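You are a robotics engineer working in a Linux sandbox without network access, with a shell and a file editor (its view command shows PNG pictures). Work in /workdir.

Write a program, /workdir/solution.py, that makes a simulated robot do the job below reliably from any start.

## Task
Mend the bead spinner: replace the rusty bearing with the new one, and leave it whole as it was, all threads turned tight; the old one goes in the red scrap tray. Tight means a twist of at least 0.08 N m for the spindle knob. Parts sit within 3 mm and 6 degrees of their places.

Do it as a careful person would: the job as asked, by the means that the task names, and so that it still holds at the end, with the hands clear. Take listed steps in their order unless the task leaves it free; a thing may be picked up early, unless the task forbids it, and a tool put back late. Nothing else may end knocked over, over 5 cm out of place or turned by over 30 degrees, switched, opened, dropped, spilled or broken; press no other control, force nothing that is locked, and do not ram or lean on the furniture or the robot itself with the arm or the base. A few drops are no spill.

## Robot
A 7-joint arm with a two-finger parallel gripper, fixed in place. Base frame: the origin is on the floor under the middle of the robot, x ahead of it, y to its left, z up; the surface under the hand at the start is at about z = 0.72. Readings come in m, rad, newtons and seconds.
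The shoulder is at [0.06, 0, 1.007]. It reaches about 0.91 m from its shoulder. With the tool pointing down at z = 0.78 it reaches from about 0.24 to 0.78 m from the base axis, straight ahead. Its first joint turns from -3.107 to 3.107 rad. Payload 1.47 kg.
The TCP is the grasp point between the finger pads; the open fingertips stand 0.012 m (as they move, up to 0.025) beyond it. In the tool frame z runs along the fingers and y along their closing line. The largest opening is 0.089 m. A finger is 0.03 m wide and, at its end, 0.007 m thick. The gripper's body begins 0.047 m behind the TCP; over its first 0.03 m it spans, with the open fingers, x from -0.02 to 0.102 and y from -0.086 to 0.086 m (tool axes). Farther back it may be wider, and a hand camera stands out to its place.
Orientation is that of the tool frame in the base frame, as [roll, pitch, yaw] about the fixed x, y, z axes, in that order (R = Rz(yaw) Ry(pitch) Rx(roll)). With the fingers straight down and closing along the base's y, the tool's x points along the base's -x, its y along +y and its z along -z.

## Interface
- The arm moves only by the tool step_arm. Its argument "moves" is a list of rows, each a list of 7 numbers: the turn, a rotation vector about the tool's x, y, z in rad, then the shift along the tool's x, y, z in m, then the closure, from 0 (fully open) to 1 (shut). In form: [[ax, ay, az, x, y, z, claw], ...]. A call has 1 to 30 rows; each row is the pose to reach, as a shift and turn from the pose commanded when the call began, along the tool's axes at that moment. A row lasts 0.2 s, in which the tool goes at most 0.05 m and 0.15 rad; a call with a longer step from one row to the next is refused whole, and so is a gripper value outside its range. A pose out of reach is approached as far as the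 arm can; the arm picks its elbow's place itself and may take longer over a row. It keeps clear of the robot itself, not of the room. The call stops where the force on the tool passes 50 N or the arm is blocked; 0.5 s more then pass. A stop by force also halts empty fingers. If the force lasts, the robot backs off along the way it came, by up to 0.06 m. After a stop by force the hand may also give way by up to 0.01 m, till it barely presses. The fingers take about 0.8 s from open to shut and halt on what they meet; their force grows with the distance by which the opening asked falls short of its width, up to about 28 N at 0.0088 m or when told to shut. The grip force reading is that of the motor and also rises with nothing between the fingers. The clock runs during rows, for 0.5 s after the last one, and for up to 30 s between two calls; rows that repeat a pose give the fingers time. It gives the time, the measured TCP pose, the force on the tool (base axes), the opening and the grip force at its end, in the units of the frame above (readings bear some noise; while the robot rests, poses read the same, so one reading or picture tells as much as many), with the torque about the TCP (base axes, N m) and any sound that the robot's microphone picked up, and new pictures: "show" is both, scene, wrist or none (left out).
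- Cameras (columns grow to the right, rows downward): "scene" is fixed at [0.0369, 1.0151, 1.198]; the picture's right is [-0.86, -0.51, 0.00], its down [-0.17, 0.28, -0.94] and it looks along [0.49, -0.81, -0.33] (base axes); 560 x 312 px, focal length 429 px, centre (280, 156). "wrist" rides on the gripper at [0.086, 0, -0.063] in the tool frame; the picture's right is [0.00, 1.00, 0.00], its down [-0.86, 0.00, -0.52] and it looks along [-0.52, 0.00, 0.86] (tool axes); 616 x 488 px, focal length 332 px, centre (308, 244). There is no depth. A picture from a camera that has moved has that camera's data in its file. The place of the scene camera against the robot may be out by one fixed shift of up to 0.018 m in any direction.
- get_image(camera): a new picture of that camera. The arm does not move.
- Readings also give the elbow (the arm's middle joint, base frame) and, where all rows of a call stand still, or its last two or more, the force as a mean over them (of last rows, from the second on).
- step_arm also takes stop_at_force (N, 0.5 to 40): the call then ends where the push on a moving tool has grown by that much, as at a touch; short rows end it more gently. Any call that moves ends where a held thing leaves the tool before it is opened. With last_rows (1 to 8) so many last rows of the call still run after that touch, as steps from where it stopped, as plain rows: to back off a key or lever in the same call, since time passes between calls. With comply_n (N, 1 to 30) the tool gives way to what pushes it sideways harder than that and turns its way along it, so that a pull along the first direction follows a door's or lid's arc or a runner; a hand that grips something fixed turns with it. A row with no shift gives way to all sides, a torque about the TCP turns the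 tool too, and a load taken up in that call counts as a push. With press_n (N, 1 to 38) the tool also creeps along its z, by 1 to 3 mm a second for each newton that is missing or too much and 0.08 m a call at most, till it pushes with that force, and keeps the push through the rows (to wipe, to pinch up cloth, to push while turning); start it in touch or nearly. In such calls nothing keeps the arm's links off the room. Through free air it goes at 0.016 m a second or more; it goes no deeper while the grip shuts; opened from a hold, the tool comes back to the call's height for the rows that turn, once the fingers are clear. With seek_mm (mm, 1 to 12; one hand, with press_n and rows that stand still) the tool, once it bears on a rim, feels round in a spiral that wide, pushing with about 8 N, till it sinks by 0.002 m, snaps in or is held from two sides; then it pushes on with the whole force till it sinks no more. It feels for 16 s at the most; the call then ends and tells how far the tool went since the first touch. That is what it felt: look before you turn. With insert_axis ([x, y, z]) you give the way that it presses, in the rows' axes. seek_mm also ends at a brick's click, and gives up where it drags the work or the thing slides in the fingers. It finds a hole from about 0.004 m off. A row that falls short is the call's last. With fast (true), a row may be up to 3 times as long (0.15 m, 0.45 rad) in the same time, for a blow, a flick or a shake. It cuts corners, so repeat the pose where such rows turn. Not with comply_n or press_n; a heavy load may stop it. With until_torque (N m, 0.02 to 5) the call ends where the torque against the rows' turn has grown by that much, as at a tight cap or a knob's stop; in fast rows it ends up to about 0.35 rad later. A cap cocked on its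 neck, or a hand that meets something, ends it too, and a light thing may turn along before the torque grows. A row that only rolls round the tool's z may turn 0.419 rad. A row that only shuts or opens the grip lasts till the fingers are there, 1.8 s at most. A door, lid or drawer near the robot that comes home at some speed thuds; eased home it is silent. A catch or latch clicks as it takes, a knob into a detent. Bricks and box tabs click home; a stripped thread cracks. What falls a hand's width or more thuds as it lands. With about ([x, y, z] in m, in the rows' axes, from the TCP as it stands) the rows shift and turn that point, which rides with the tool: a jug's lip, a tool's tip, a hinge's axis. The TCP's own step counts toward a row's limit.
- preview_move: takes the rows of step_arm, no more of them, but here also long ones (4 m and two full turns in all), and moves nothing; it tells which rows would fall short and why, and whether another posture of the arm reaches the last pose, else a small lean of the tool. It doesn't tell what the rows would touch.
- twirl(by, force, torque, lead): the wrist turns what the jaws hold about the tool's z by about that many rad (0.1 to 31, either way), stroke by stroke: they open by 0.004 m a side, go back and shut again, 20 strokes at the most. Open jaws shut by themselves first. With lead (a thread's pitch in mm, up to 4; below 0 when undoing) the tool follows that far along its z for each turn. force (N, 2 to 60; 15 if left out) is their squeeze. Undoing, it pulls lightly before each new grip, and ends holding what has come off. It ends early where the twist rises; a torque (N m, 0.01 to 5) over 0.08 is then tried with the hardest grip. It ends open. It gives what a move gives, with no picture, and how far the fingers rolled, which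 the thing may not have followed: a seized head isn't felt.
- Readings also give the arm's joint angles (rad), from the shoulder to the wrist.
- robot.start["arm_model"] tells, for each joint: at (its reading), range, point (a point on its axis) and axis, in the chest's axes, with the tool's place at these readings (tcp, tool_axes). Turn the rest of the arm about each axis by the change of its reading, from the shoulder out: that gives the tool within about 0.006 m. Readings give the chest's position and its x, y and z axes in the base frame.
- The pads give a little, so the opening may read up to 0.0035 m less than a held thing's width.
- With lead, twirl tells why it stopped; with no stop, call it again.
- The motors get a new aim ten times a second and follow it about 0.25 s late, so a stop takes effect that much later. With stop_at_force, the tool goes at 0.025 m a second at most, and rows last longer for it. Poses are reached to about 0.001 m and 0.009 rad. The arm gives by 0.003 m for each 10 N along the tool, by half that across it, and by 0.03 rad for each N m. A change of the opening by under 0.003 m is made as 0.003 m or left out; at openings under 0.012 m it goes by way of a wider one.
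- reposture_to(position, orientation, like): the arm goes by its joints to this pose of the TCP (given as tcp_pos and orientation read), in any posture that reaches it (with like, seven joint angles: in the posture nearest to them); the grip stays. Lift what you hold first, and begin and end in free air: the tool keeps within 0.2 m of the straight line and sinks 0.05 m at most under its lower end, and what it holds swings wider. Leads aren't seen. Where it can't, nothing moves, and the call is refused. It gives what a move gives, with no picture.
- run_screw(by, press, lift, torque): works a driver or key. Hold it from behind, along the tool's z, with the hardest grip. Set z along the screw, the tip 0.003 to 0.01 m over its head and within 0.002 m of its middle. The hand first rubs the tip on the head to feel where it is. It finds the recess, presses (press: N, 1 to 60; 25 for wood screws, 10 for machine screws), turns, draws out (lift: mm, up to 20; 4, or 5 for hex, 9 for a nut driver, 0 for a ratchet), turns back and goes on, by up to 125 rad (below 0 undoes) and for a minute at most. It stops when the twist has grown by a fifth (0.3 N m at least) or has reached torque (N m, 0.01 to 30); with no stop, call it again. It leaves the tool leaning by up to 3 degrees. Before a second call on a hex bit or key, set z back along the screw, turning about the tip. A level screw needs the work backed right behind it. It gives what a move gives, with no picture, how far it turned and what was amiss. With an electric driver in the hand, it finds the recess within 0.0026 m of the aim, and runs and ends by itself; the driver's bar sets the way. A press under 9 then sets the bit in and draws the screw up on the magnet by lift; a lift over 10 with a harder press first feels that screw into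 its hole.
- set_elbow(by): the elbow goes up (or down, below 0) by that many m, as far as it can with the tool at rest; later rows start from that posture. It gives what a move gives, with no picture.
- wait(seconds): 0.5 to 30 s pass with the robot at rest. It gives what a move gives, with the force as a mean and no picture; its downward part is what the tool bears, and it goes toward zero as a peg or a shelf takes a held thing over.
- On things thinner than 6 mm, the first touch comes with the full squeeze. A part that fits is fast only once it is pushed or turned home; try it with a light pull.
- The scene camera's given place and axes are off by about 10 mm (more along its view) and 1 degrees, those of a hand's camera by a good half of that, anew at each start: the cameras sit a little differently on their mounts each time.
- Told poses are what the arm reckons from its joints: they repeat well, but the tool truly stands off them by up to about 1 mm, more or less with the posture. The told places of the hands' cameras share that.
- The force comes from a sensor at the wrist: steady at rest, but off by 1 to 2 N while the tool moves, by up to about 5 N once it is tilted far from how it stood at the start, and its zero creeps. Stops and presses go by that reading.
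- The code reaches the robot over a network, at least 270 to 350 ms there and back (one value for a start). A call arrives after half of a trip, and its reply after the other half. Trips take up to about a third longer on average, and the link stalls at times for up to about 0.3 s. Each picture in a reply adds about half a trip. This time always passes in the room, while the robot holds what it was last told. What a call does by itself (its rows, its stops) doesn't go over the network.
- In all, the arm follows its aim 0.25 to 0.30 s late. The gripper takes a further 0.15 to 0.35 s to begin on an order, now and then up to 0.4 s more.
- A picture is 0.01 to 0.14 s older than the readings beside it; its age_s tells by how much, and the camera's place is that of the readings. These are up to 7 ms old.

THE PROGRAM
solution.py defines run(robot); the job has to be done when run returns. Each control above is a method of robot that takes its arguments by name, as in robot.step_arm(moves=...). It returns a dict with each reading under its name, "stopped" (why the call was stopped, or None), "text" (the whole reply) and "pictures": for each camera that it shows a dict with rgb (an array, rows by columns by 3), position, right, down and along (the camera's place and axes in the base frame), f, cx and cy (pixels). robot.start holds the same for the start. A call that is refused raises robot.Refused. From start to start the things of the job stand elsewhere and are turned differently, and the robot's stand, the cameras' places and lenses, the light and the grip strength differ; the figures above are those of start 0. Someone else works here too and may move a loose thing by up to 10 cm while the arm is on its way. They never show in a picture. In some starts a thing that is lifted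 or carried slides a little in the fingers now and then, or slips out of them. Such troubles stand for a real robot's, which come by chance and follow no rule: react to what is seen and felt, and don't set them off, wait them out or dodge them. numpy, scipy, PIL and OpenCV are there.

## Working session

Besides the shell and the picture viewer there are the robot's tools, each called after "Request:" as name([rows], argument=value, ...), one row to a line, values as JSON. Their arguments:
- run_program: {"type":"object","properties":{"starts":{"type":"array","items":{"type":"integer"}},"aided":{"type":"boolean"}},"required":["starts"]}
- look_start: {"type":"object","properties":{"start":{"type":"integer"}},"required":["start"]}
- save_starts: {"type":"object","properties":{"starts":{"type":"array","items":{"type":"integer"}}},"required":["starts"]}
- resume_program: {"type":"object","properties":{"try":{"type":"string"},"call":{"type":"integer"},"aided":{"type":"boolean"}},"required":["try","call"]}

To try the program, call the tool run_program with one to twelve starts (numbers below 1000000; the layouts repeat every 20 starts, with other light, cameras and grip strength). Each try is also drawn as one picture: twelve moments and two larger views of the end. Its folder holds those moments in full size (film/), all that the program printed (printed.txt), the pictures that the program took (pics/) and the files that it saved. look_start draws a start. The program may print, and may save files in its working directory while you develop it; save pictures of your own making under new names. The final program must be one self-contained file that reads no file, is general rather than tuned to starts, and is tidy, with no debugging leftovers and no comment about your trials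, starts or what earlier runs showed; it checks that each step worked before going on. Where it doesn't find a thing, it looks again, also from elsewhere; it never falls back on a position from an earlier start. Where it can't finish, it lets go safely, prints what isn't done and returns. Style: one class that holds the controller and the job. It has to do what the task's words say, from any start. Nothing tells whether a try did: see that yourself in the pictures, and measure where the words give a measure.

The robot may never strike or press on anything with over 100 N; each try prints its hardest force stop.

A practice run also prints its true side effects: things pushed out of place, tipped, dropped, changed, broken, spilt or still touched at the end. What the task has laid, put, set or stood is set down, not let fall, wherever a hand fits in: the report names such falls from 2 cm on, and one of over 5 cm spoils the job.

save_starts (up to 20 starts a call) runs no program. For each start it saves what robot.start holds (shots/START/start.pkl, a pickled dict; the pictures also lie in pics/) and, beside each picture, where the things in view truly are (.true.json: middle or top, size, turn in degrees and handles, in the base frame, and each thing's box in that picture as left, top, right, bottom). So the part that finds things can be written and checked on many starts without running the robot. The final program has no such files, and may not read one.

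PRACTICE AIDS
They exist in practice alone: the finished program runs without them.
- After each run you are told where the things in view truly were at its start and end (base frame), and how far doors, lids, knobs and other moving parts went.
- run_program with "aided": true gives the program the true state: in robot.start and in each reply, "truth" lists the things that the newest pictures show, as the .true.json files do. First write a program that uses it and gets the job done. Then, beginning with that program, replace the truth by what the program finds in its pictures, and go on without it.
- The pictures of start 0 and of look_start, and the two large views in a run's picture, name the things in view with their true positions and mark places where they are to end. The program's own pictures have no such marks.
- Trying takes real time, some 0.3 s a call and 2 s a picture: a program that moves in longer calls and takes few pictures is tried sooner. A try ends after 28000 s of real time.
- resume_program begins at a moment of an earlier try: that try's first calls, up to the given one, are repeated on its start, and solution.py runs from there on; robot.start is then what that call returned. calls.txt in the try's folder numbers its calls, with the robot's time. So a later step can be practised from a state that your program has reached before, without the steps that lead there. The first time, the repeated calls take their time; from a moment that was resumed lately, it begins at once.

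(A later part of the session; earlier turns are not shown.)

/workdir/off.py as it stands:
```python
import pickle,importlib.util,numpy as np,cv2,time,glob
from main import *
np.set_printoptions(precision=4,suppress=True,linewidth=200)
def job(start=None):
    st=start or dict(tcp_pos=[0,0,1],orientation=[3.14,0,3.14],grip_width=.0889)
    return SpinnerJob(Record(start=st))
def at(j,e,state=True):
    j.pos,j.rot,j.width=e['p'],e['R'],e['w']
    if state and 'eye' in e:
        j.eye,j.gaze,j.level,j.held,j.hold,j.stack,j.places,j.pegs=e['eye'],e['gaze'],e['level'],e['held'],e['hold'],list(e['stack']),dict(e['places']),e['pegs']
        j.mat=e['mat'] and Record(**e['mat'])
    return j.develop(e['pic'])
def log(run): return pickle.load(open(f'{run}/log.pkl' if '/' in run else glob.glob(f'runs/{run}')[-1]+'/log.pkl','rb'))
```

```bash
cd /workdir; wc -l main.py dbg.py off.py; sed -n 1,420p main.py
```

```text
  757 main.py
   60 dbg.py
   13 off.py
  830 total
"""Mend the bead spinner: strip the spindle, swap the bearing, build it up again.

Every part is a solid of revolution and is located by fitting its outline to
colour edges in the hand camera, whose mount is calibrated on the board's pegs.
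A part's place is the middle of its underside. Units are m, rad and N.
"""
import math
from types import SimpleNamespace as Record

import cv2
import numpy as np
from scipy.ndimage import gaussian_filter1d, map_coordinates
from scipy.optimize import least_squares
from scipy.spatial.transform import Rotation

UP = np.array([0.0, 0.0, 1.0])
SHOULDER = np.array([0.06, 0.0, 1.007])
TABLE = 0.72
OPENING = 0.0889
FINGERTIP = 0.025          # beyond the TCP, with the jaws nearly shut
WORK_YAW = -math.pi / 2    # the camera then looks along the board
LEAN = 0.56                # lets the spindle pass the palm while a bearing is held

BOARD_HEIGHT = 0.024
PEG_HEIGHT = 0.004
TRAY_FLOOR = 0.004
SPINDLE_HEIGHT = 0.124
THREAD_ANGLE = 12 * math.pi
THREAD_PITCH = 0.001
TIGHT = 0.08

# outline: (radius, height) pairs; colour: the map in which the outline stands out;
# width: where the jaws take it; seat: its height on the spindle;
# hang: its underside from the TCP (towards the camera, down); lean: the hand's lean.
THINGS = {
    "peg": Record(outline=[(0.0078, 0.0)], colour="bright", radius=0.008, height=0.006),
    "foot": Record(outline=[(0.0551, 0.0), (0.0559, 0.007), (0.0559, 0.014), (0.0547, 0.0152)],
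                   colour="warm", radius=0.056, height=0.016),
    "tray": Record(outline=[(0.01, 0.0), (0.01, 0.024)], corner=(0.0325, 0.045),
                   colour="red", radius=0.065, height=0.024),
    "knob": Record(outline=[(0.011, 0.0), (0.011, 0.012), (0.0075, 0.015), (0.003, 0.017)],
                   colour="warm", radius=0.011, height=0.017,
                   width=0.022, seat=0.114, hang=(0.0, 0.0265), lean=0.0, parking=(-0.005, 0.24)),
    "sleeve": Record(outline=[(0.008, 0.0), (0.009, 0.001), (0.009, 0.029), (0.008, 0.03)],
                     colour="green", radius=0.009, height=0.03,
                     width=0.018, seat=0.083, hang=(0.0, 0.035), lean=0.0, parking=(0.08, 0.24)),
    "bowl": Record(outline=[(0.025, 0.0), (0.0406, 0.003), (0.0468, 0.012), (0.0485, 0.024),
                            (0.0451, 0.031)],
                   colour="warm", radius=0.0485, height=0.042,
                   width=0.022, seat=0.041, hang=(0.0, 0.048), lean=0.0, parking=(0.03, 0.145)),
    "old bearing": Record(outline=[(0.014, 0.0), (0.014, 0.011)],
                          colour="warm", radius=0.014, height=0.011,
                          width=0.028, seat=0.03, hang=(-0.003, 0.0277), lean=LEAN, parking=(-0.07, -0.05)),
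    "new bearing": Record(outline=[(0.0112, 0.011)],
                          colour="blue", radius=0.014, height=0.011,
                          width=0.028, seat=0.03, hang=(-0.003, 0.0277), lean=LEAN, parking=(-0.07, -0.05)),
}


class SpinnerJob:
    """The arm's controller, the camera's geometry and the job itself."""

    def __init__(self, robot):
        self.robot = robot
        self.claw = 0.0
        self.eye = np.array([0.086, 0.0, -0.063])
        self.gaze = Rotation.from_euler("xyz", [-0.544, 0.0, math.pi / 2]).as_matrix()
        self.level = TABLE + BOARD_HEIGHT
        self.mat = None
        self.pegs = []
        self.places = {}
        self.stack = ["old bearing", "bowl", "sleeve", "knob"]
        self.undone = 0.0
        self.held = None
        self.hold = np.zeros(3)
        self.note(robot.start)

    # ------------------------------------------------------------------ arm

    def note(self, reply):
        self.reply = reply
        self.pos = np.array(reply["tcp_pos"])
        self.rot = Rotation.from_euler("xyz", reply["orientation"]).as_matrix()
        self.width = reply["grip_width"]
        self.stopped = reply.get("stopped")

    @staticmethod
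    def attitude(yaw, lean=0.0):
        """Fingers down, leaning so that the camera's side is the low one."""
        return Rotation.from_euler("yz", [-lean, yaw]).as_matrix() @ np.diag([-1.0, 1.0, -1.0])

    @staticmethod
    def bearing_of(point):
        return math.atan2(point[1] - SHOULDER[1], point[0] - SHOULDER[0])

    def send(self, rows, **guards):
        moves = [[float(v) for v in (*row, self.claw)] for row in rows]
        self.note(self.robot.step_arm(moves=moves, **guards))

    def move(self, pos, rot=None, step=0.04, rest=1, **guards):
        """Go straight to a pose; False if the arm was stopped on the way."""
        rot = self.rot if rot is None else rot
        for _ in range(12):
            shift = self.rot.T @ (pos - self.pos)
            turn = Rotation.from_matrix(self.rot.T @ rot).as_rotvec()
            count = math.ceil(max(np.linalg.norm(shift) / step, np.linalg.norm(turn) / 0.13, 1))
            rows = [np.r_[turn, shift] * k / count for k in range(1, min(count, 30 - rest) + 1)]
            self.send(rows + rows[-1:] * rest, **guards)
            if self.stopped or len(rows) == count:
                break
        return not self.stopped

    def feel(self, pos, rot=None, force=5.0, step=0.004):
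        """Creep to a pose; True if a touch, or the loss of the load, stopped the hand."""
        return not self.move(pos, rot, step=step, rest=0, stop_at_force=force)

    def roll(self, angle, step=0.35, **guards):
        count = max(1, math.ceil(abs(angle) / step))
        self.send([[0, 0, angle * k / count, 0, 0, 0] for k in range(1, count + 1)], **guards)

    def unwind(self):
        """Roll the wrist back to where it has the working yaw."""
        self.roll(self.bearing_of(self.pos) - math.pi - WORK_YAW - self.reply["joint angles"][6])

    def jaws(self, width):
        self.claw = 1.0 - width / OPENING
        self.send([np.zeros(6)])

    def holding(self, name):
        return self.claw == 1.0 and abs(self.width - THINGS[name].width) < 0.003

    def travel(self, pos, rot):
        """Go to a pose by way of a height at which hand and load clear the spinner."""
        if np.linalg.norm((pos - self.pos)[:2]) > 0.008 or np.trace(self.rot.T @ rot) < 2.99:
            hang = max(0.03, -(self.rot @ self.hold)[2] if self.held else 0.0)
            safe = self.level + SPINDLE_HEIGHT + 0.018 + hang
            if self.pos[2] < safe - 0.004:
                self.move(np.r_[self.pos[:2], safe], step=0.02, rest=0)
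            self.move(np.r_[pos[:2], max(pos[2], safe)], rot, step=0.03)
        if np.linalg.norm(pos - self.pos) > 0.0005:
            self.move(pos, rot, step=0.02)
        if np.linalg.norm(pos - self.pos) > 0.01:
            raise RuntimeError("the arm could not get to %s" % pos.round(3))

    def vantage(self, target, rot, distance):
        """Where the TCP is when the camera looks at the target from that far."""
        return target - rot @ (self.eye + self.gaze[:, 2] * distance)

    def clearance(self, pos, rot, ignore):
        """Least gap between the hand at this pose and the other things on the board."""
        body = [(x, y, -0.047) for x in np.linspace(-0.02, 0.11, 7) for y in np.linspace(-0.08, 0.08, 9)]
        fingers = [(x, y * side, z) for x in (-0.015, 0.015) for side in (-1, 1)
                   for y, z in ((0.0, 0.025), (0.035, 0.025), (0.045, -0.01))]
        points = pos + np.array(body + fingers) @ rot.T
        solids = [(place, THINGS[name].radius, THINGS[name].height)
                  for name, place in self.places.items() if name != ignore]
        solids += [(peg, THINGS["peg"].radius, THINGS["peg"].height) for peg in self.pegs]
        if ignore not in self.stack:
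            solids.append((self.places["foot"], 0.011, SPINDLE_HEIGHT + 0.007))
            if "bowl" in self.stack:
                solids.append((self.seat("bowl"), THINGS["bowl"].radius, THINGS["bowl"].height))
        return min(np.maximum(np.linalg.norm((points - place)[:, :2], axis=1) - radius,
                              points[:, 2] - place[2] - height).min()
                   for place, radius, height in solids)

    def grasp(self, name, place, rot):
        """Where the TCP is when it takes a part at that place."""
        ahead, down = THINGS[name].hang
        camera_side = np.cross(rot[:, 1], -UP)
        return place - ahead * camera_side + down * UP

    def best_attitude(self, name, place, ignore=None):
        """The hand's attitude for a part at that place: within reach and clear of the rest."""
        lean = THINGS[name].lean
        usual = self.bearing_of(place) - math.pi / 2 if lean else WORK_YAW

        def merit(yaw):
            rot = self.attitude(yaw, lean)
            pos = self.grasp(name, place, rot)
            stretch = np.linalg.norm(pos - 0.247 * rot[:, 2] - SHOULDER)
            return (min(self.clearance(pos, rot, ignore or name), 0.012) - 0.002 * abs(yaw - usual)
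                    - max(0.0, stretch - 0.67) - max(0.0, 0.3 - stretch))

        return self.attitude(max(usual + 0.2 * np.arange(-12, 8), key=merit), lean)

    # --------------------------------------------------------------- camera

    def look(self):
        return self.develop(self.robot.get_image(camera="wrist")["pictures"]["wrist"])

    def develop(self, picture):
        red, green, blue = np.moveaxis(picture["rgb"].astype(np.float32), 2, 0)
        maps = {"bright": red / 200,
                "warm": (red - blue) / (red + blue + 20),
                "blue": (blue - red) / 200,
                "green": (2 * green - red - blue) / (red + green + blue + 20),
                "red": (red - green) / (red + green + 20),
                "mat": (blue - green) / (blue + green + 20)}
        return Record(pos=self.pos, rot=self.rot, width=self.width, maps=maps, f=picture["f"],
                      middle=np.array([picture["cx"], picture["cy"]]) - 0.5,
                      size=np.array(red.shape[::-1]), held=self.held, hold=self.hold)

    def project(self, view, points):
        local = ((points - view.pos) @ view.rot - self.eye) @ self.gaze
        return local[..., :2] / np.maximum(local[..., 2:], 1e-3) * view.f + view.middle

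    def on_plane(self, view, pixels, height):
        flat = (pixels - view.middle) / view.f
        rays = np.c_[flat, np.ones(len(flat))] @ (view.rot @ self.gaze).T
        origin = view.pos + view.rot @ self.eye
        return origin + rays * (height - origin[2]) / np.minimum(rays[:, 2:], -0.05)

    @staticmethod
    def sample(image, pixels):
        return map_coordinates(image, [pixels[..., 1], pixels[..., 0]], order=1, mode="nearest")

    @staticmethod
    def revolve(outline):
        angles = np.linspace(0, 2 * math.pi, 72, endpoint=False)
        return np.concatenate([np.c_[r * np.cos(angles), r * np.sin(angles), np.full(72, z)]
                               for r, z in outline])

    def contour(self, view, points, origin, axes, count=None):
        """Evenly spaced points, in the solid's own frame, on its silhouette in the view."""
        pixels = self.project(view, origin + points @ axes.T)
        ring = cv2.convexHull(pixels.astype(np.float32), returnPoints=False)[:, 0]
        ring = np.r_[ring, ring[0]]
        along = np.r_[0, np.cumsum(np.linalg.norm(np.diff(pixels[ring], axis=0), axis=1))]
        stops = np.linspace(0, along[-1], count or int(np.clip(along[-1] / 3, 32, 150)), endpoint=False)
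        return np.stack([np.interp(stops, along, column) for column in points[ring].T], axis=1)

    def hand_covers(self, view):
        """Silhouettes of the fingers and of what they hold."""
        gap = view.width / 2
        finger = np.array([(x, y, z) for x in (-0.016, 0.016) for y, z in
                           ((gap, FINGERTIP), (gap + 0.011, FINGERTIP), (gap, -0.04), (gap + 0.03, -0.04))])
        solids = [view.pos + (finger * [1, side, 1]) @ view.rot.T for side in (-1, 1)]
        if view.held:
            part = THINGS[view.held]
            solids.append(view.pos + view.rot @ view.hold + self.revolve(
                [(part.radius + 0.002, z) for z in (0.0, part.height)]))
        return [cv2.convexHull(self.project(view, solid).astype(np.float32)) for solid in solids]

    def edges(self, view, solids, colour, pose, reach):
        """The strongest colour edge within reach of each visible point of the silhouette."""
        origin, axes = pose
        rims = [self.contour(view, solid, origin, axes) for solid in solids]
        drawn = [self.project(view, origin + rim @ axes.T) for rim in rims]
        hand = self.hand_covers(view)
        kept = []
        for rim, pixels in zip(rims, drawn):
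            covers = hand + [other.astype(np.float32) for other in drawn if other is not pixels]
            along = np.roll(pixels, -1, axis=0) - np.roll(pixels, 1, axis=0)
            along /= np.linalg.norm(along, axis=1, keepdims=True) + 1e-9
            free = np.array([all(cv2.pointPolygonTest(c, (float(x), float(y)), True) < -3 for c in covers)
                             for x, y in pixels])
            free &= (pixels > 4).all(axis=1) & (pixels < view.size - 5).all(axis=1)
            kept.append((rim[free], pixels[free], along[free]))
        points, pixels, along = map(np.concatenate, zip(*kept))
        outward = along[:, ::-1] * [1, -1]
        offsets = np.arange(-reach - 3, reach + 3.01, 0.5)
        lines = pixels[:, None] + outward[:, None] * offsets[:, None]
        profile = sum(self.sample(view.maps[colour], lines + k * along[:, None]) for k in (-1, 0, 1)) / 3
        fall = -2 * gaussian_filter1d(profile, 2, axis=1, order=1)
        peak = fall[:, 6:-6].argmax(axis=1) + 6
        before, top, after = (fall[np.arange(len(peak)), peak + k] for k in (-1, 0, 1))
        nudge = np.clip(0.5 * (before - after) / np.minimum(before - 2 * top + after, -1e-9), -1, 1)
        return Record(points=points, outward=outward, weight=np.clip(top / 0.04, 0, 1),
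                      pixels=pixels + outward * (offsets[peak] + nudge / 2)[:, None],
                      share=len(points) / sum(map(len, rims)))

    def fit(self, views, solids, colour, pose_of, guess, reach):
        """Refine pose parameters until the silhouette lies on the edges in all the views.

        The score is the share of the visible silhouette that has an edge under it."""
        values = np.r_[guess, 0.0]
        for window in (reach, max(reach / 2, 3), 2.5):
            found = [self.edges(view, solids, colour, pose_of(values[:-1]), window) for view in views]
            if min(edge.share for edge in found) < 0.25:
                return Record(values=values[:-1], score=0.0, swell=0.0)
            weight = np.concatenate([edge.weight for edge in found])

            def misfit(trial):
                origin, axes = pose_of(trial[:-1])
                return 1000 * trial[-1] + np.concatenate([
                    ((self.project(view, origin + edge.points @ axes.T) - edge.pixels) * edge.outward).sum(1)
                    for view, edge in zip(views, found)])

            values = least_squares(lambda trial: np.r_[misfit(trial) * weight, 1000 * trial[-1]], values,
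                                   loss="cauchy", f_scale=window / 4, x_scale=0.001, max_nfev=20).x
        score = np.mean((np.abs(misfit(values)) < 1.2) & (weight > 0.4))
        return Record(values=values[:-1], score=score, swell=1000 * values[-1])

    def solids_of(self, name):
        solids = [self.revolve(THINGS[name].outline)]
        if name == "foot" and "bowl" in self.stack:
            solids.append(self.revolve(THINGS["bowl"].outline) + THINGS["bowl"].seat * UP)
        return solids

    def spot(self, view, name, centre, span):
        """Places within span of the centre where that thing is seen, the best first."""
        thing, solids = THINGS[name], self.solids_of(name)
        cell = thing.radius / 8
        ticks = np.arange(-span, span + cell, cell)
        grid = centre + np.stack([*np.meshgrid(ticks, ticks), np.zeros((len(ticks),) * 2)], -1).reshape(-1, 3)
        pixels = self.project(view, grid)
        grid = grid[(pixels > 0).all(axis=1) & (pixels < view.size).all(axis=1) & (self.inside_mat(grid) > 0)]
        rim = self.contour(view, np.concatenate(solids), centre, np.eye(3), 16)
        pixels = self.project(view, grid[:, None] + rim)
        middle = pixels.mean(axis=1, keepdims=True)
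        image = cv2.GaussianBlur(view.maps[thing.colour], (0, 0), 1.0)
        inner, outer = (self.sample(image, middle + k * (pixels - middle)) for k in (0.82, 1.14))
        votes = np.tanh((inner - outer) / 0.2).mean(axis=1)
        finds = []
        while len(votes) and votes.max() > 0.15 and len(finds) < 4:
            best = votes.argmax()
            size = np.linalg.norm(pixels[best] - middle[best], axis=1).mean()
            find = self.fit([view], solids, thing.colour, lambda xy: (np.r_[xy, centre[2]], np.eye(3)),
                            grid[best, :2], max(3.0, 0.15 * size))
            find.place = np.r_[find.values, centre[2]]
            find.good = find.score > 0.6 and abs(find.swell) < 0.7 + 0.05 * size
            finds.append(find)
            votes[np.linalg.norm(grid - grid[best], axis=1) < 1.5 * thing.radius] = 0.0
        return [find.place for find in sorted(finds, key=lambda find: -find.score) if find.good]

    def patch(self, view, colour, threshold, height):
        """The rectangle round the largest area of a colour, on the plane at that height."""
        mask = (cv2.GaussianBlur(view.maps[colour], (0, 0), 2) > threshold).astype(np.uint8)
        outlines = cv2.findContours(mask, cv2.RETR_EXTERNAL, cv2.CHAIN_APPROX_SIMPLE)[0]
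        if not outlines:
            return None
        corners = self.on_plane(view, max(outlines, key=cv2.contourArea)[:, 0].astype(float), height)
        middle, sides, degrees = cv2.minAreaRect(corners[:, :2].astype(np.float32))
        return Record(middle=np.r_[middle, self.level], sides=np.sort(sides),
                      heading=math.radians(degrees + 90 * (sides[0] > sides[1])))

    # -------------------------------------------------------------- finding

    def overview(self, centre):
        """A picture of the whole board, from a posture with the elbow up."""
        rot = self.attitude(0.0, -0.35)
        pos = self.vantage(centre, rot, 0.44)
        if self.pos[2] < pos[2] - 0.08:
            self.move(np.r_[self.pos[:2], pos[2] - 0.03], step=0.03)
        if not self.held:
            self.claw, heading = 0.0, self.bearing_of(pos)
            try:
                self.note(self.robot.reposture_to(
                    position=pos.tolist(), orientation=Rotation.from_matrix(rot).as_euler("xyz").tolist(),
                    like=[heading, 0.1, 0.0, 1.5, 0.0, 1.8, heading - math.pi]))
            except self.robot.Refused:
                self.unwind()
        self.move(pos, rot, step=0.03, rest=3)
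        return self.look()

    def mat_in(self, view):
        bluest = np.percentile(cv2.GaussianBlur(view.maps["mat"], (0, 0), 2), 96)
        mat = self.patch(view, "mat", bluest - 0.09, self.level)
        return mat if mat and 0.08 < mat.sides[0] and mat.sides[1] < 0.8 else None

    def find_board(self):
        """Look round until the mat lies in the middle of an overview that shows its pegs."""
        mat = self.mat_in(self.develop(self.robot.start["pictures"]["wrist"]))
        sweep = [np.array([0.48 * math.cos(a), 0.48 * math.sin(a), self.level]) for a in (0.0, 0.7, -0.7)]
        for centre in ([mat.middle] if mat else []) + sweep:
            for _ in range(3):
                if not 0.3 < np.linalg.norm(centre[:2]) < 0.75:
                    break
                view = self.overview(centre)
                self.mat = self.mat_in(view)
                if not self.mat:
                    break
                if np.linalg.norm(self.mat.middle - centre) < 0.05:
                    wood = cv2.GaussianBlur(view.maps["warm"], (0, 0), 3)
                    self.pegs = sorted(self.spot(view, "peg", centre + PEG_HEIGHT * UP, 0.33),
                                       key=lambda peg: -self.sample(wood, self.project(view, peg[None]))[0])[:2]
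                    if len(self.pegs) == 2:
                        return view
                centre = self.mat.middle
        raise RuntimeError("the board with its pegs was not found")

    def inside_mat(self, points):
        """How far points lie inside the mat's edge."""
        local = (points - self.mat.middle) @ Rotation.from_euler("z", self.mat.heading).as_matrix()
        return (self.mat.sides / 2 - np.abs(local[..., :2])).min(axis=-1)

    def calibrate(self, view):
        """Solve the camera's mount and the pegs' places from views all round the pegs."""
        eye, gaze = self.eye, self.gaze
        sightings = [(view, k, self.project(view, peg)) for k, peg in enumerate(self.pegs)]
        start = np.r_[np.zeros(6), np.ravel(self.pegs)]

        felt = []

        def misfit(values):
            self.eye = eye + values[:3]
            self.gaze = gaze @ Rotation.from_rotvec(values[3:6]).as_matrix()
            self.pegs = list(values[6:].reshape(-1, 3))
            return np.concatenate([self.project(seen, self.pegs[k]) - pixel for seen, k, pixel in sightings]
                                  + [values[:3] / 0.015, values[3:6] / 0.025, (values - start)[6:] / 0.1]
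                                  + [(values[8::3] - PEG_HEIGHT - level) / 0.0002 for level in felt])

        for yaw, lean, distance in ((-0.3, -0.2, 0.3), (-1.57, -0.45, 0.19), (-1.57, 0.0, 0.22),
                                    (-2.9, 0.0, 0.23), (-2.2, 0.15, 0.32), (-1.57, 0.3, 0.26)):
            rot = self.attitude(yaw, lean)
            self.move(self.vantage(np.mean(self.pegs, axis=0), rot, distance), rot, rest=2)
            view = self.look()
            for k, peg in enumerate(self.pegs):
                sightings += [(view, k, self.project(view, place))
                              for place in self.spot(view, "peg", peg, 0.025)[:1]]
            error = misfit(least_squares(misfit, start, x_scale=0.01, loss="soft_l1").x)
        if len(sightings) < 11 or np.sqrt(np.mean(error ** 2)) > 1.2:
            return False
        felt += self.touch_mat(np.mean(self.pegs, axis=0) - PEG_HEIGHT * UP)
        misfit(least_squares(misfit, start, x_scale=0.01).x)
        self.level = np.mean(self.pegs, axis=0)[2] - PEG_HEIGHT
        return True

    def touch_mat(self, spot):
        """The mat's height as the shut fingertips feel it, in a list that is empty if they don't."""
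```

```bash
cd /workdir; sed -n 420,1000p main.py
```

```text
        """The mat's height as the shut fingertips feel it, in a list that is empty if they don't."""
        self.claw, rot = 1.0 - 0.016 / OPENING, self.attitude(WORK_YAW)
        self.travel(spot + (FINGERTIP + 0.008) * UP, rot)
        touched = self.feel(spot + (FINGERTIP - 0.006) * UP, rot, force=3.0, step=0.001)
        level = self.pos[2] - FINGERTIP
        self.move(self.pos + 0.05 * UP, step=0.02)
        return [level] if touched and abs(level - spot[2]) < 0.004 else []

    def survey(self):
        for _ in range(3):
            if self.calibrate(self.find_board()):
                break
        else:
            raise RuntimeError("the camera could not be calibrated")
        self.mat = self.mat_in(self.overview(self.mat.middle)) or self.mat
        self.search("foot", "tray", "new bearing")

    def tray_in(self, view):
        tray = THINGS["tray"]
        patch = self.patch(view, tray.colour, 0.33, self.level + tray.height / 2)
        if not patch or patch.sides[0] < 0.05:
            return None
        box = np.concatenate([self.revolve(tray.outline)[::3] + [x, y, 0.0]
                              for x in (-tray.corner[0], tray.corner[0]) for y in (-tray.corner[1], tray.corner[1])])
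        find = self.fit([view], [box], tray.colour,
                        lambda v: (np.r_[v[:2], self.level], Rotation.from_euler("z", v[2]).as_matrix()),
                        [*patch.middle[:2], patch.heading], 10)
        return np.r_[find.values[:2], self.level] if find.score > 0.5 else None

    def detect(self, view, name, centre, span):
        """Where the view shows that thing within span of the centre, or None."""
        if name == "tray":
            return self.tray_in(view)
        for place in self.spot(view, name, centre, span):
            if name == "new bearing" or all(np.linalg.norm((place - peg)[:2]) > 0.008 for peg in self.pegs):
                return place
        return None

    def search(self, *names):
        """Look for things over the whole board, from several sides if need be."""
        missing = list(names)
        middle = np.r_[self.mat.middle[:2], self.level]
        for shift in ((0.0, 0.0), (0.0, 0.15), (0.0, -0.15), (0.1, 0.0)):
            view = self.overview(middle + np.r_[shift, 0.0])
            for name in list(missing):
                place = self.detect(view, name, middle, 0.33)
                if place is not None:
                    self.places[name] = place
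                    missing.remove(name)
            if not missing:
                return
        raise RuntimeError("could not find the " + " or the ".join(missing))

    def close_in(self, name, pose_for):
        """Go to pose_for(its place) and look, until the thing is where it was expected."""
        for _ in range(6):
            expected = self.places[name]
            self.travel(*pose_for(expected))
            view = self.look()
            place = self.detect(view, name, expected, 0.01)
            if place is None:
                place = self.detect(view, name, expected, 0.12)
            if place is None:
                self.search(name)
                continue
            self.places[name] = place
            if np.linalg.norm(place - expected) < 0.006:
                return view
        raise RuntimeError("could not get a steady sight of the " + name)

    def seat(self, name):
        """Where a part is when it is on the spindle."""
        risen = min(self.undone, THREAD_ANGLE) / (2 * math.pi) * THREAD_PITCH if name == "knob" else 0.0
        return self.places["foot"] + (THINGS[name].seat + risen) * UP

    def rest_height(self, name, views):
        """Settle from two views whether a part stands on the mat or on a peg."""
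        find = self.fit(views, self.solids_of(name), THINGS[name].colour,
                        lambda place: (place, np.eye(3)), self.places[name], 8)
        raised = find.values[2] - self.level > PEG_HEIGHT / 2
        return find.score > 0.5, self.level + PEG_HEIGHT * raised

    # ------------------------------------------------------------- handling

    def clamp(self, name, place, rot):
        """Come down round a part with open jaws and shut them; True if it is held."""
        pos = self.grasp(name, place, rot)
        pos[2] = max(pos[2], self.level + 0.001 + (FINGERTIP * -rot[2, 2] + 0.015 * abs(rot[2, 0])))
        self.move(np.r_[pos[:2], self.pos[2]], rot)
        touched = self.feel(pos + 0.006 * UP, rot) or self.feel(pos, rot, step=0.002)
        if not touched or self.pos[2] < pos[2] + 0.003:
            self.jaws(0.0)
            if self.holding(name):
                self.held = name
                self.hold = self.rot.T @ (place - self.pos) * [1, 0, 1]
                return True
        self.release(name)
        return False

    def release(self, name, rise=0.04):
        self.jaws(THINGS[name].width + 0.01)
        self.held = None
        self.move(self.pos + rise * UP, step=0.015)

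    def over_spindle(self, name):
        """Locate the spindle with the open hand over it; the part's place and the hand's attitude."""
        self.claw = 1.0 - (THINGS[name].width + 0.018) / OPENING

        def pose_for(foot):
            rot = self.best_attitude(name, foot + THINGS[name].seat * UP, ignore=name)
            return self.grasp(name, foot + (SPINDLE_HEIGHT + 0.02) * UP, rot), rot

        self.close_in("foot", pose_for)
        return self.seat(name), pose_for(self.places["foot"])[1]

    def unscrew(self):
        """Turn the knob until it is off its thread; True if it is then in the hand."""
        for _ in range(8):
            if not self.clamp("knob", *self.over_spindle("knob")):
                return False
            if self.undone > THREAD_ANGLE and self.comes_free():
                return True
            self.twirl(-min(max(THREAD_ANGLE + 4.0 - self.undone, 3.0), 31.0), force=20)
            if self.holding("knob"):
                self.undone = max(self.undone, THREAD_ANGLE + 1.0)
                return True
            self.release("knob", 0.03)
            self.unwind()
        raise RuntimeError("the knob does not come off")

    def twirl(self, by, **options):
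        self.note(self.robot.twirl(by=by, lead=math.copysign(1000 * THREAD_PITCH, by), **options))
        self.undone = max(self.undone - math.copysign(self.reply["fingers rolled"], by), 0.0)

    def comes_free(self):
        """Try the held part with a light pull, and go back if it is fast."""
        start, load = self.pos, self.reply["ft_force"][2]
        for _ in range(2):
            self.move(self.pos + 0.0015 * UP, step=0.001, rest=3)
            if load - self.reply["ft_force"][2] > 2.5:
                self.move(start - 0.001 * UP, step=0.001)
                return False
        return True

    def draw_off(self, name):
        """Take the top part off the spindle; True if it is then in the hand."""
        if not (self.unscrew() if name == "knob" else self.clamp(name, *self.over_spindle(name))):
            return False
        rise = self.level + SPINDLE_HEIGHT + 0.018 - (self.pos + self.rot @ self.hold)[2]
        stuck = self.feel(self.pos + rise * UP, force=10.0, step=0.005)
        if stuck or not self.holding(name):
            self.release(name)
            self.unwind()
            return False
        if name == "knob":
            self.unwind()
        self.stack.remove(name)
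        self.places[name] = self.places["foot"]
        return True

    def pick_up(self, name):
        """Take a part from the board; True if it is then in the hand."""
        self.claw = 1.0 - (THINGS[name].width + 0.018) / OPENING

        def pose_for(place):
            rot = self.best_attitude(name, place)
            return self.grasp(name, place, rot) + 0.055 * UP, rot

        views = []
        if THINGS[name].lean:
            steep = self.attitude(WORK_YAW, -0.4)
            views.append(self.close_in(name, lambda place: (self.vantage(place, steep, 0.22), steep)))
        views.append(self.close_in(name, pose_for))
        if THINGS[name].lean:
            agree, height = self.rest_height(name, views)
            place = self.detect(views[-1], name, np.r_[self.places[name][:2], height], 0.012)
            if not agree or place is None:
                return False
            self.places[name] = place
        if not self.clamp(name, self.places[name], pose_for(self.places[name])[1]):
            return False
        self.move(self.pos + 0.012 * UP, step=0.003)
        return self.holding(name)

    def lower(self, name, place, rot):
        """Stand the held part at a place and let go; True if it was still in the hand."""
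        pos = place - rot @ self.hold
        self.travel(pos + 0.03 * UP, rot)
        if not self.feel(pos + 0.005 * UP, rot, force=4.0):
            self.feel(pos - 0.008 * UP, rot, force=3.0, step=0.0015)
        if not self.holding(name):
            self.release(name)
            return False
        self.places[name] = np.r_[(self.pos + self.rot @ self.hold)[:2], place[2]]
        self.release(name)
        return True

    def park(self, name):
        """Stand the held part on a free spot of the mat, on the side away from the tray."""
        middle, radius = np.r_[self.mat.middle[:2], self.level], THINGS[name].radius
        across, along = Rotation.from_euler("z", self.mat.heading).as_matrix().T[:2]
        across, along = across * np.sign(across @ middle), along * np.sign(along @ (middle - self.places["tray"]))
        aim = middle + THINGS[name].parking @ np.array([across, along])
        rot = self.attitude(WORK_YAW, THINGS[name].lean)
        others = [(place, THINGS[other].radius + 0.02) for other, place in self.places.items() if other != name]
        others += [(peg, THINGS["peg"].radius) for peg in self.pegs]

        def merit(spot):
            room = min(np.linalg.norm((spot - place)[:2]) - size for place, size in others)
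            room = min(room, self.inside_mat(spot)) - radius
            gap = self.clearance(self.grasp(name, spot, rot), rot, name)
            return (min(room, 0.025) + min(gap, 0.012) - 0.1 * np.linalg.norm(spot - aim)
                    - max(0.0, 0.36 - np.linalg.norm(spot[:2])))

        ticks = np.arange(-0.3, 0.31, 0.015)
        spots = [aim + [x, y, 0.0] for x in ticks for y in ticks]
        return self.lower(name, max((spot for spot in spots if self.inside_mat(spot) > radius), key=merit), rot)

    def discard(self, name):
        """Stand the held part in the middle of the tray."""
        def attitude(tray):
            return self.best_attitude(name, tray + TRAY_FLOOR * UP, ignore="tray")

        def pose_for(tray):
            rot = attitude(tray) @ Rotation.from_euler("y", LEAN - 0.15).as_matrix()
            return self.vantage(tray, rot, 0.28) - 0.05 * rot[:, 0], rot

        self.close_in("tray", pose_for)
        if not self.lower(name, self.places["tray"] + TRAY_FLOOR * UP, attitude(self.places["tray"])):
            return False
        self.close_in("tray", pose_for)
        return True

    def thread_on(self, name):
        """Slide the held part down the spindle; True once it bears on its seat."""
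        rest = self.seat(name)[2] - self.level

        def pose_for(foot):
            rot = self.best_attitude(name, foot + rest * UP)
            return foot + (SPINDLE_HEIGHT + 0.018) * UP - rot @ self.hold, rot

        self.places.pop(name)
        self.stack.append(name)
        for offset in [0j] + [r * 1j ** k for r in (0.0015, 0.003) for k in (1, 3, 0, 2)]:
            self.close_in("foot", pose_for)
            if not self.holding(name):
                break
            hover, rot = pose_for(self.places["foot"] + [offset.real, offset.imag, 0.0])
            end = hover - (SPINDLE_HEIGHT + 0.018 - rest) * UP
            self.move(hover - 0.004 * UP, rot)
            self.move(hover - 0.012 * UP, rot, step=0.004)
            if not (name != "knob" and self.feel(end + 0.005 * UP, rot, force=6.0)):
                self.feel(end - 0.005 * UP, rot, force=4.0, step=0.0015)
            if not self.holding(name):
                break
            if self.pos[2] < end[2] + 0.002:
                return True
            self.move(np.r_[self.pos[:2], hover[2]], step=0.006)
        self.stack.remove(name)
        self.places[name] = self.places["foot"]
        if self.holding(name):
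            self.park(name)
        else:
            self.release(name)
        return False

    def fit_part(self, name):
        if not self.thread_on(name):
            return False
        self.release(name, self.level + SPINDLE_HEIGHT + 0.045 - self.pos[2])
        return True

    def screw_on(self, name):
        """Set the knob on its thread and turn it home; True once it is tight."""
        if not self.thread_on(name):
            return False
        self.undone = THREAD_ANGLE
        for _ in range(6):
            self.twirl(31.0, force=15, torque=1.5 * TIGHT)
            home = bool(self.stopped)
            self.release(name, 0.03)
            self.unwind()
            if not self.clamp(name, *self.over_spindle(name)):
                return False
            if home and self.tighten():
                self.release(name)
                return True
        raise RuntimeError("the knob does not turn tight")

    def tighten(self):
        """Turn the held knob in small steps; True once its twist is well over the measure."""
        slack = self.reply["torque"][2]
        for _ in range(20):
            self.roll(0.04)
            if self.reply["torque"][2] - slack > 2 * TIGHT:
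                return True
        return self.reply["torque"][2] - slack > 1.4 * TIGHT

    # ------------------------------------------------------------------ job

    def transfer(self, name, put):
        """Take a part from wherever it is and put it; begin again after any mishap."""
        for _ in range(6):
            if (self.draw_off(name) if name in self.stack else self.pick_up(name)) and put(name):
                return
        raise RuntimeError("the %s could not be handled" % name)

    def withdraw(self):
        """Set down whatever is in the hand and lift the hand clear."""
        if self.held:
            if self.held not in self.stack:
                self.feel(np.r_[self.pos[:2], self.level], force=4.0)
            self.release(self.held)
        self.move(np.r_[self.pos[:2], max(self.pos[2], self.level + 0.26)], step=0.02)

    def run(self):
        steps = [("find the spinner, the tray and the new bearing", self.survey, ()),
                 ("take the knob off", self.transfer, ("knob", self.park)),
                 ("take the sleeve off", self.transfer, ("sleeve", self.park)),
                 ("take the bowl off", self.transfer, ("bowl", self.park)),
                 ("put the rusty bearing in the tray", self.transfer, ("old bearing", self.discard)),
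                 ("fit the new bearing", self.transfer, ("new bearing", self.fit_part)),
                 ("put the bowl back", self.transfer, ("bowl", self.fit_part)),
                 ("put the sleeve back", self.transfer, ("sleeve", self.fit_part)),
                 ("screw the knob tight", self.transfer, ("knob", self.screw_on))]
        for done, (_, step, arguments) in enumerate(steps):
            try:
                step(*arguments)
            except (RuntimeError, self.robot.Refused) as trouble:
                print("Stopped: %s. Not done: %s." % (trouble, "; ".join(s[0] for s in steps[done:])))
                break
        else:
            print("The spinner is mended.")
        self.withdraw()


def run(robot):
    SpinnerJob(robot).run()
```

```bash
cd /workdir; cat dbg.py off.py show.py crop.py
```

```text
# ---------------------------------------------------------------- practice logging
import pickle, time, traceback
np.set_printoptions(precision=4, suppress=True, linewidth=200)
TRUE = {'knob': 'spindle knob', 'sleeve': 'twirl grip', 'bowl': 'spinner bowl', 'old bearing': 'rusty bearing',
        'new bearing': 'new bearing', 'foot': 'spinner foot', 'tray': 'red scrap tray'}
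HALF = {'knob': .0085, 'sleeve': .015, 'bowl': .021, 'old bearing': .0055, 'new bearing': .0055, 'foot': .062, 'tray': .012}
class Dbg(SpinnerJob):
    def __init__(s, robot):
        s.log = []; s.T = {}; s.ncall = 0; s.ctx = []; s.fresh = set(); s.rel = None
        super().__init__(robot)
    def p(s, *a): print('%6.1f #%d' % (s.reply['time_s'], s.ncall), ' ' * len(s.ctx), *a, flush=True)
    def truths(s, reply):
        s.fresh = set()
        for o in reply.get('truth') or []:
            for k, n in TRUE.items():
                if o['name'] == n and 'centre' in o:
                    c = np.array(o['centre']); old = s.T.get(k)
                    if old is not None and k != s.held and np.linalg.norm(c - old[0]) > .0025: s.p('!! TRUE', k, 'moved', old[0], '->', c, 'tilt', o.get('tilt'), 'yaw', o.get('yaw'))
                    s.T[k] = (c, o.get('tilt'), o.get('yaw')); s.fresh.add(k)
        if s.held in s.fresh and (s.holding(s.held) or s.rel is None or s.rel[0] is not None):
            c, tilt, yaw = s.T[s.held]; rel = s.rot.T @ (c - HALF[s.held] * UP - s.pos) - s.hold
            if s.rel is None or s.rel[0] is None or np.linalg.norm(rel - s.rel[0]) > .0016 or abs(tilt - s.rel[1]) > 1.5:
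                s.p('HOLD' if s.rel is None else '!! HOLD', s.held, 'true-believed', (rel * 1000).round(1), 'tilt', tilt, 'z', c[2], 'w', s.width); s.rel = (rel if s.holding(s.held) else None, tilt)
        if not s.held: s.rel = None
    def note(s, reply):
        super().note(reply); s.ncall += 1; s.truths(reply)
        snd = [l for l in reply.get('text', '').split('\n') if 'sound' in l or 'heard' in l]
        if snd: s.p('!! SOUND', snd)
        if s.stopped: s.p('stop', s.stopped[:70], 'z', s.pos[2].round(4), 'F', reply['ft_force'])
        if 'fingers rolled' in reply: s.p('rolled', reply['fingers rolled'], 'z', s.pos[2], 'w', s.width, 'T', reply['torque'])
    def look(s):
        d = s.robot.get_image(camera='wrist'); s.ncall += 1; s.truths(d); pic = d['pictures']['wrist']
        s.log.append(dict(name='/'.join(s.ctx[-2:]), pic=pic, p=s.pos, R=s.rot, w=s.width, T=dict(s.T), held=s.held, hold=s.hold, stack=list(s.stack),
                          places=dict(s.places), eye=s.eye, gaze=s.gaze, level=s.level, q=s.reply['joint angles'], t=s.reply['time_s'], pegs=list(s.pegs), mat=s.mat and vars(s.mat)))
        return s.develop(pic)
    def detect(s, view, name, centre, span):
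        t = time.process_time(); r = super().detect(view, name, centre, span)
        s.p('pic', len(s.log) - 1, 'detect', name, span, r, '' if r is None or name not in s.T else 'err %s' % ((r - s.T[name][0] + HALF[name] * UP) * 1000).round(1), 'cpu %.1f' % (time.process_time() - t), 'q', np.round(s.reply['joint angles'], 1))
        return r
def _wrap(n):
    def f(s, *a, **k):
        lab = n + ''.join(' ' + x for x in a if isinstance(x, str)); s.p('>', lab); s.ctx.append(lab)
        try: r = getattr(SpinnerJob, n)(s, *a, **k)
        finally: s.ctx.pop()
        if isinstance(r, (bool, np.bool_, tuple)) and (n in ('calibrate', 'tighten', 'rest_height') or not r): s.p('<', lab, r, 'w', s.width, 'T', s.reply['torque'])
        if n == 'touch_mat': s.p('felt', r, 'seen', a[0][2])
        if n == 'calibrate': s.p('eye', s.eye, 'level', s.level, 'pegs', np.ravel(s.pegs))
        return r
    setattr(Dbg, n, f)
for _n in 'find_board calibrate search draw_off pick_up park discard thread_on screw_on tighten rest_height clamp comes_free touch_mat'.split():
    if hasattr(SpinnerJob, _n): _wrap(_n)
def run(robot):
    j = Dbg(robot)
    try: j.run()
    except Exception: traceback.print_exc(); print(traceback.format_exc())
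    finally:
        j.look(); j.p('END', {k: (v[0].tolist(), v[1], v[2]) for k, v in j.T.items()})
        pickle.dump(j.log, open('log.pkl', 'wb'))
import pickle,importlib.util,numpy as np,cv2,time,glob
from main import *
np.set_printoptions(precision=4,suppress=True,linewidth=200)
def job(start=None):
    st=start or dict(tcp_pos=[0,0,1],orientation=[3.14,0,3.14],grip_width=.0889)
    return SpinnerJob(Record(start=st))
def at(j,e,state=True):
    j.pos,j.rot,j.width=e['p'],e['R'],e['w']
    if state and 'eye' in e:
        j.eye,j.gaze,j.level,j.held,j.hold,j.stack,j.places,j.pegs=e['eye'],e['gaze'],e['level'],e['held'],e['hold'],list(e['stack']),dict(e['places']),e['pegs']
        j.mat=e['mat'] and Record(**e['mat'])
    return j.develop(e['pic'])
def log(run): return pickle.load(open(f'{run}/log.pkl' if '/' in run else glob.glob(f'runs/{run}')[-1]+'/log.pkl','rb'))
import pickle,sys,cv2,numpy as np
run=sys.argv[1]; L=pickle.load(open(f'{run}/log.pkl','rb'))
idx=[int(a) for a in sys.argv[2].split(',')] if len(sys.argv)>2 and sys.argv[2]!='all' else range(len(L))
nc=int(sys.argv[3]) if len(sys.argv)>3 else 3
ims=[]
for i in idx:
    im=np.ascontiguousarray(L[i]['pic']['rgb'][:,:,::-1]); 
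    if im.shape[0]!=488: im=cv2.copyMakeBorder(im,0,488-im.shape[0],0,616-im.shape[1],cv2.BORDER_CONSTANT)
    cv2.putText(im,f"{i} {L[i]['name']}",(5,20),0,0.6,(0,255,255),2); ims.append(im)
while len(ims)%nc: ims.append(ims[0]*0)
cv2.imwrite('v/a.png',np.vstack([np.hstack(ims[r:r+nc]) for r in range(0,len(ims),nc)]))
import pickle,sys,cv2,numpy as np
# crop.py run idx:cx:cy:half ...
run=sys.argv[1]; L=pickle.load(open(f'{run}/log.pkl','rb'))
ims=[]
S=480
for a in sys.argv[2:]:
    i,cx,cy,h=map(int,a.split(':'))
    im=L[i]['pic']['rgb'][:,:,::-1]
    im=cv2.copyMakeBorder(im,200,200,200,200,cv2.BORDER_CONSTANT)[cy-h+200:cy+h+200,cx-h+200:cx+h+200]
    im=cv2.resize(im,(S,S),interpolation=cv2.INTER_CUBIC); im=(255*(im/255.)**0.75).astype(np.uint8)
    cv2.putText(im,a+' '+L[i]['name'],(5,20),0,0.6,(0,255,255),2); ims.append(im)
nc=min(3,len(ims))
while len(ims)%nc: ims.append(ims[0]*0)
cv2.imwrite('v/a.png',np.vstack([np.hstack(ims[r:r+nc]) for r in range(0,len(ims),nc)]))
```

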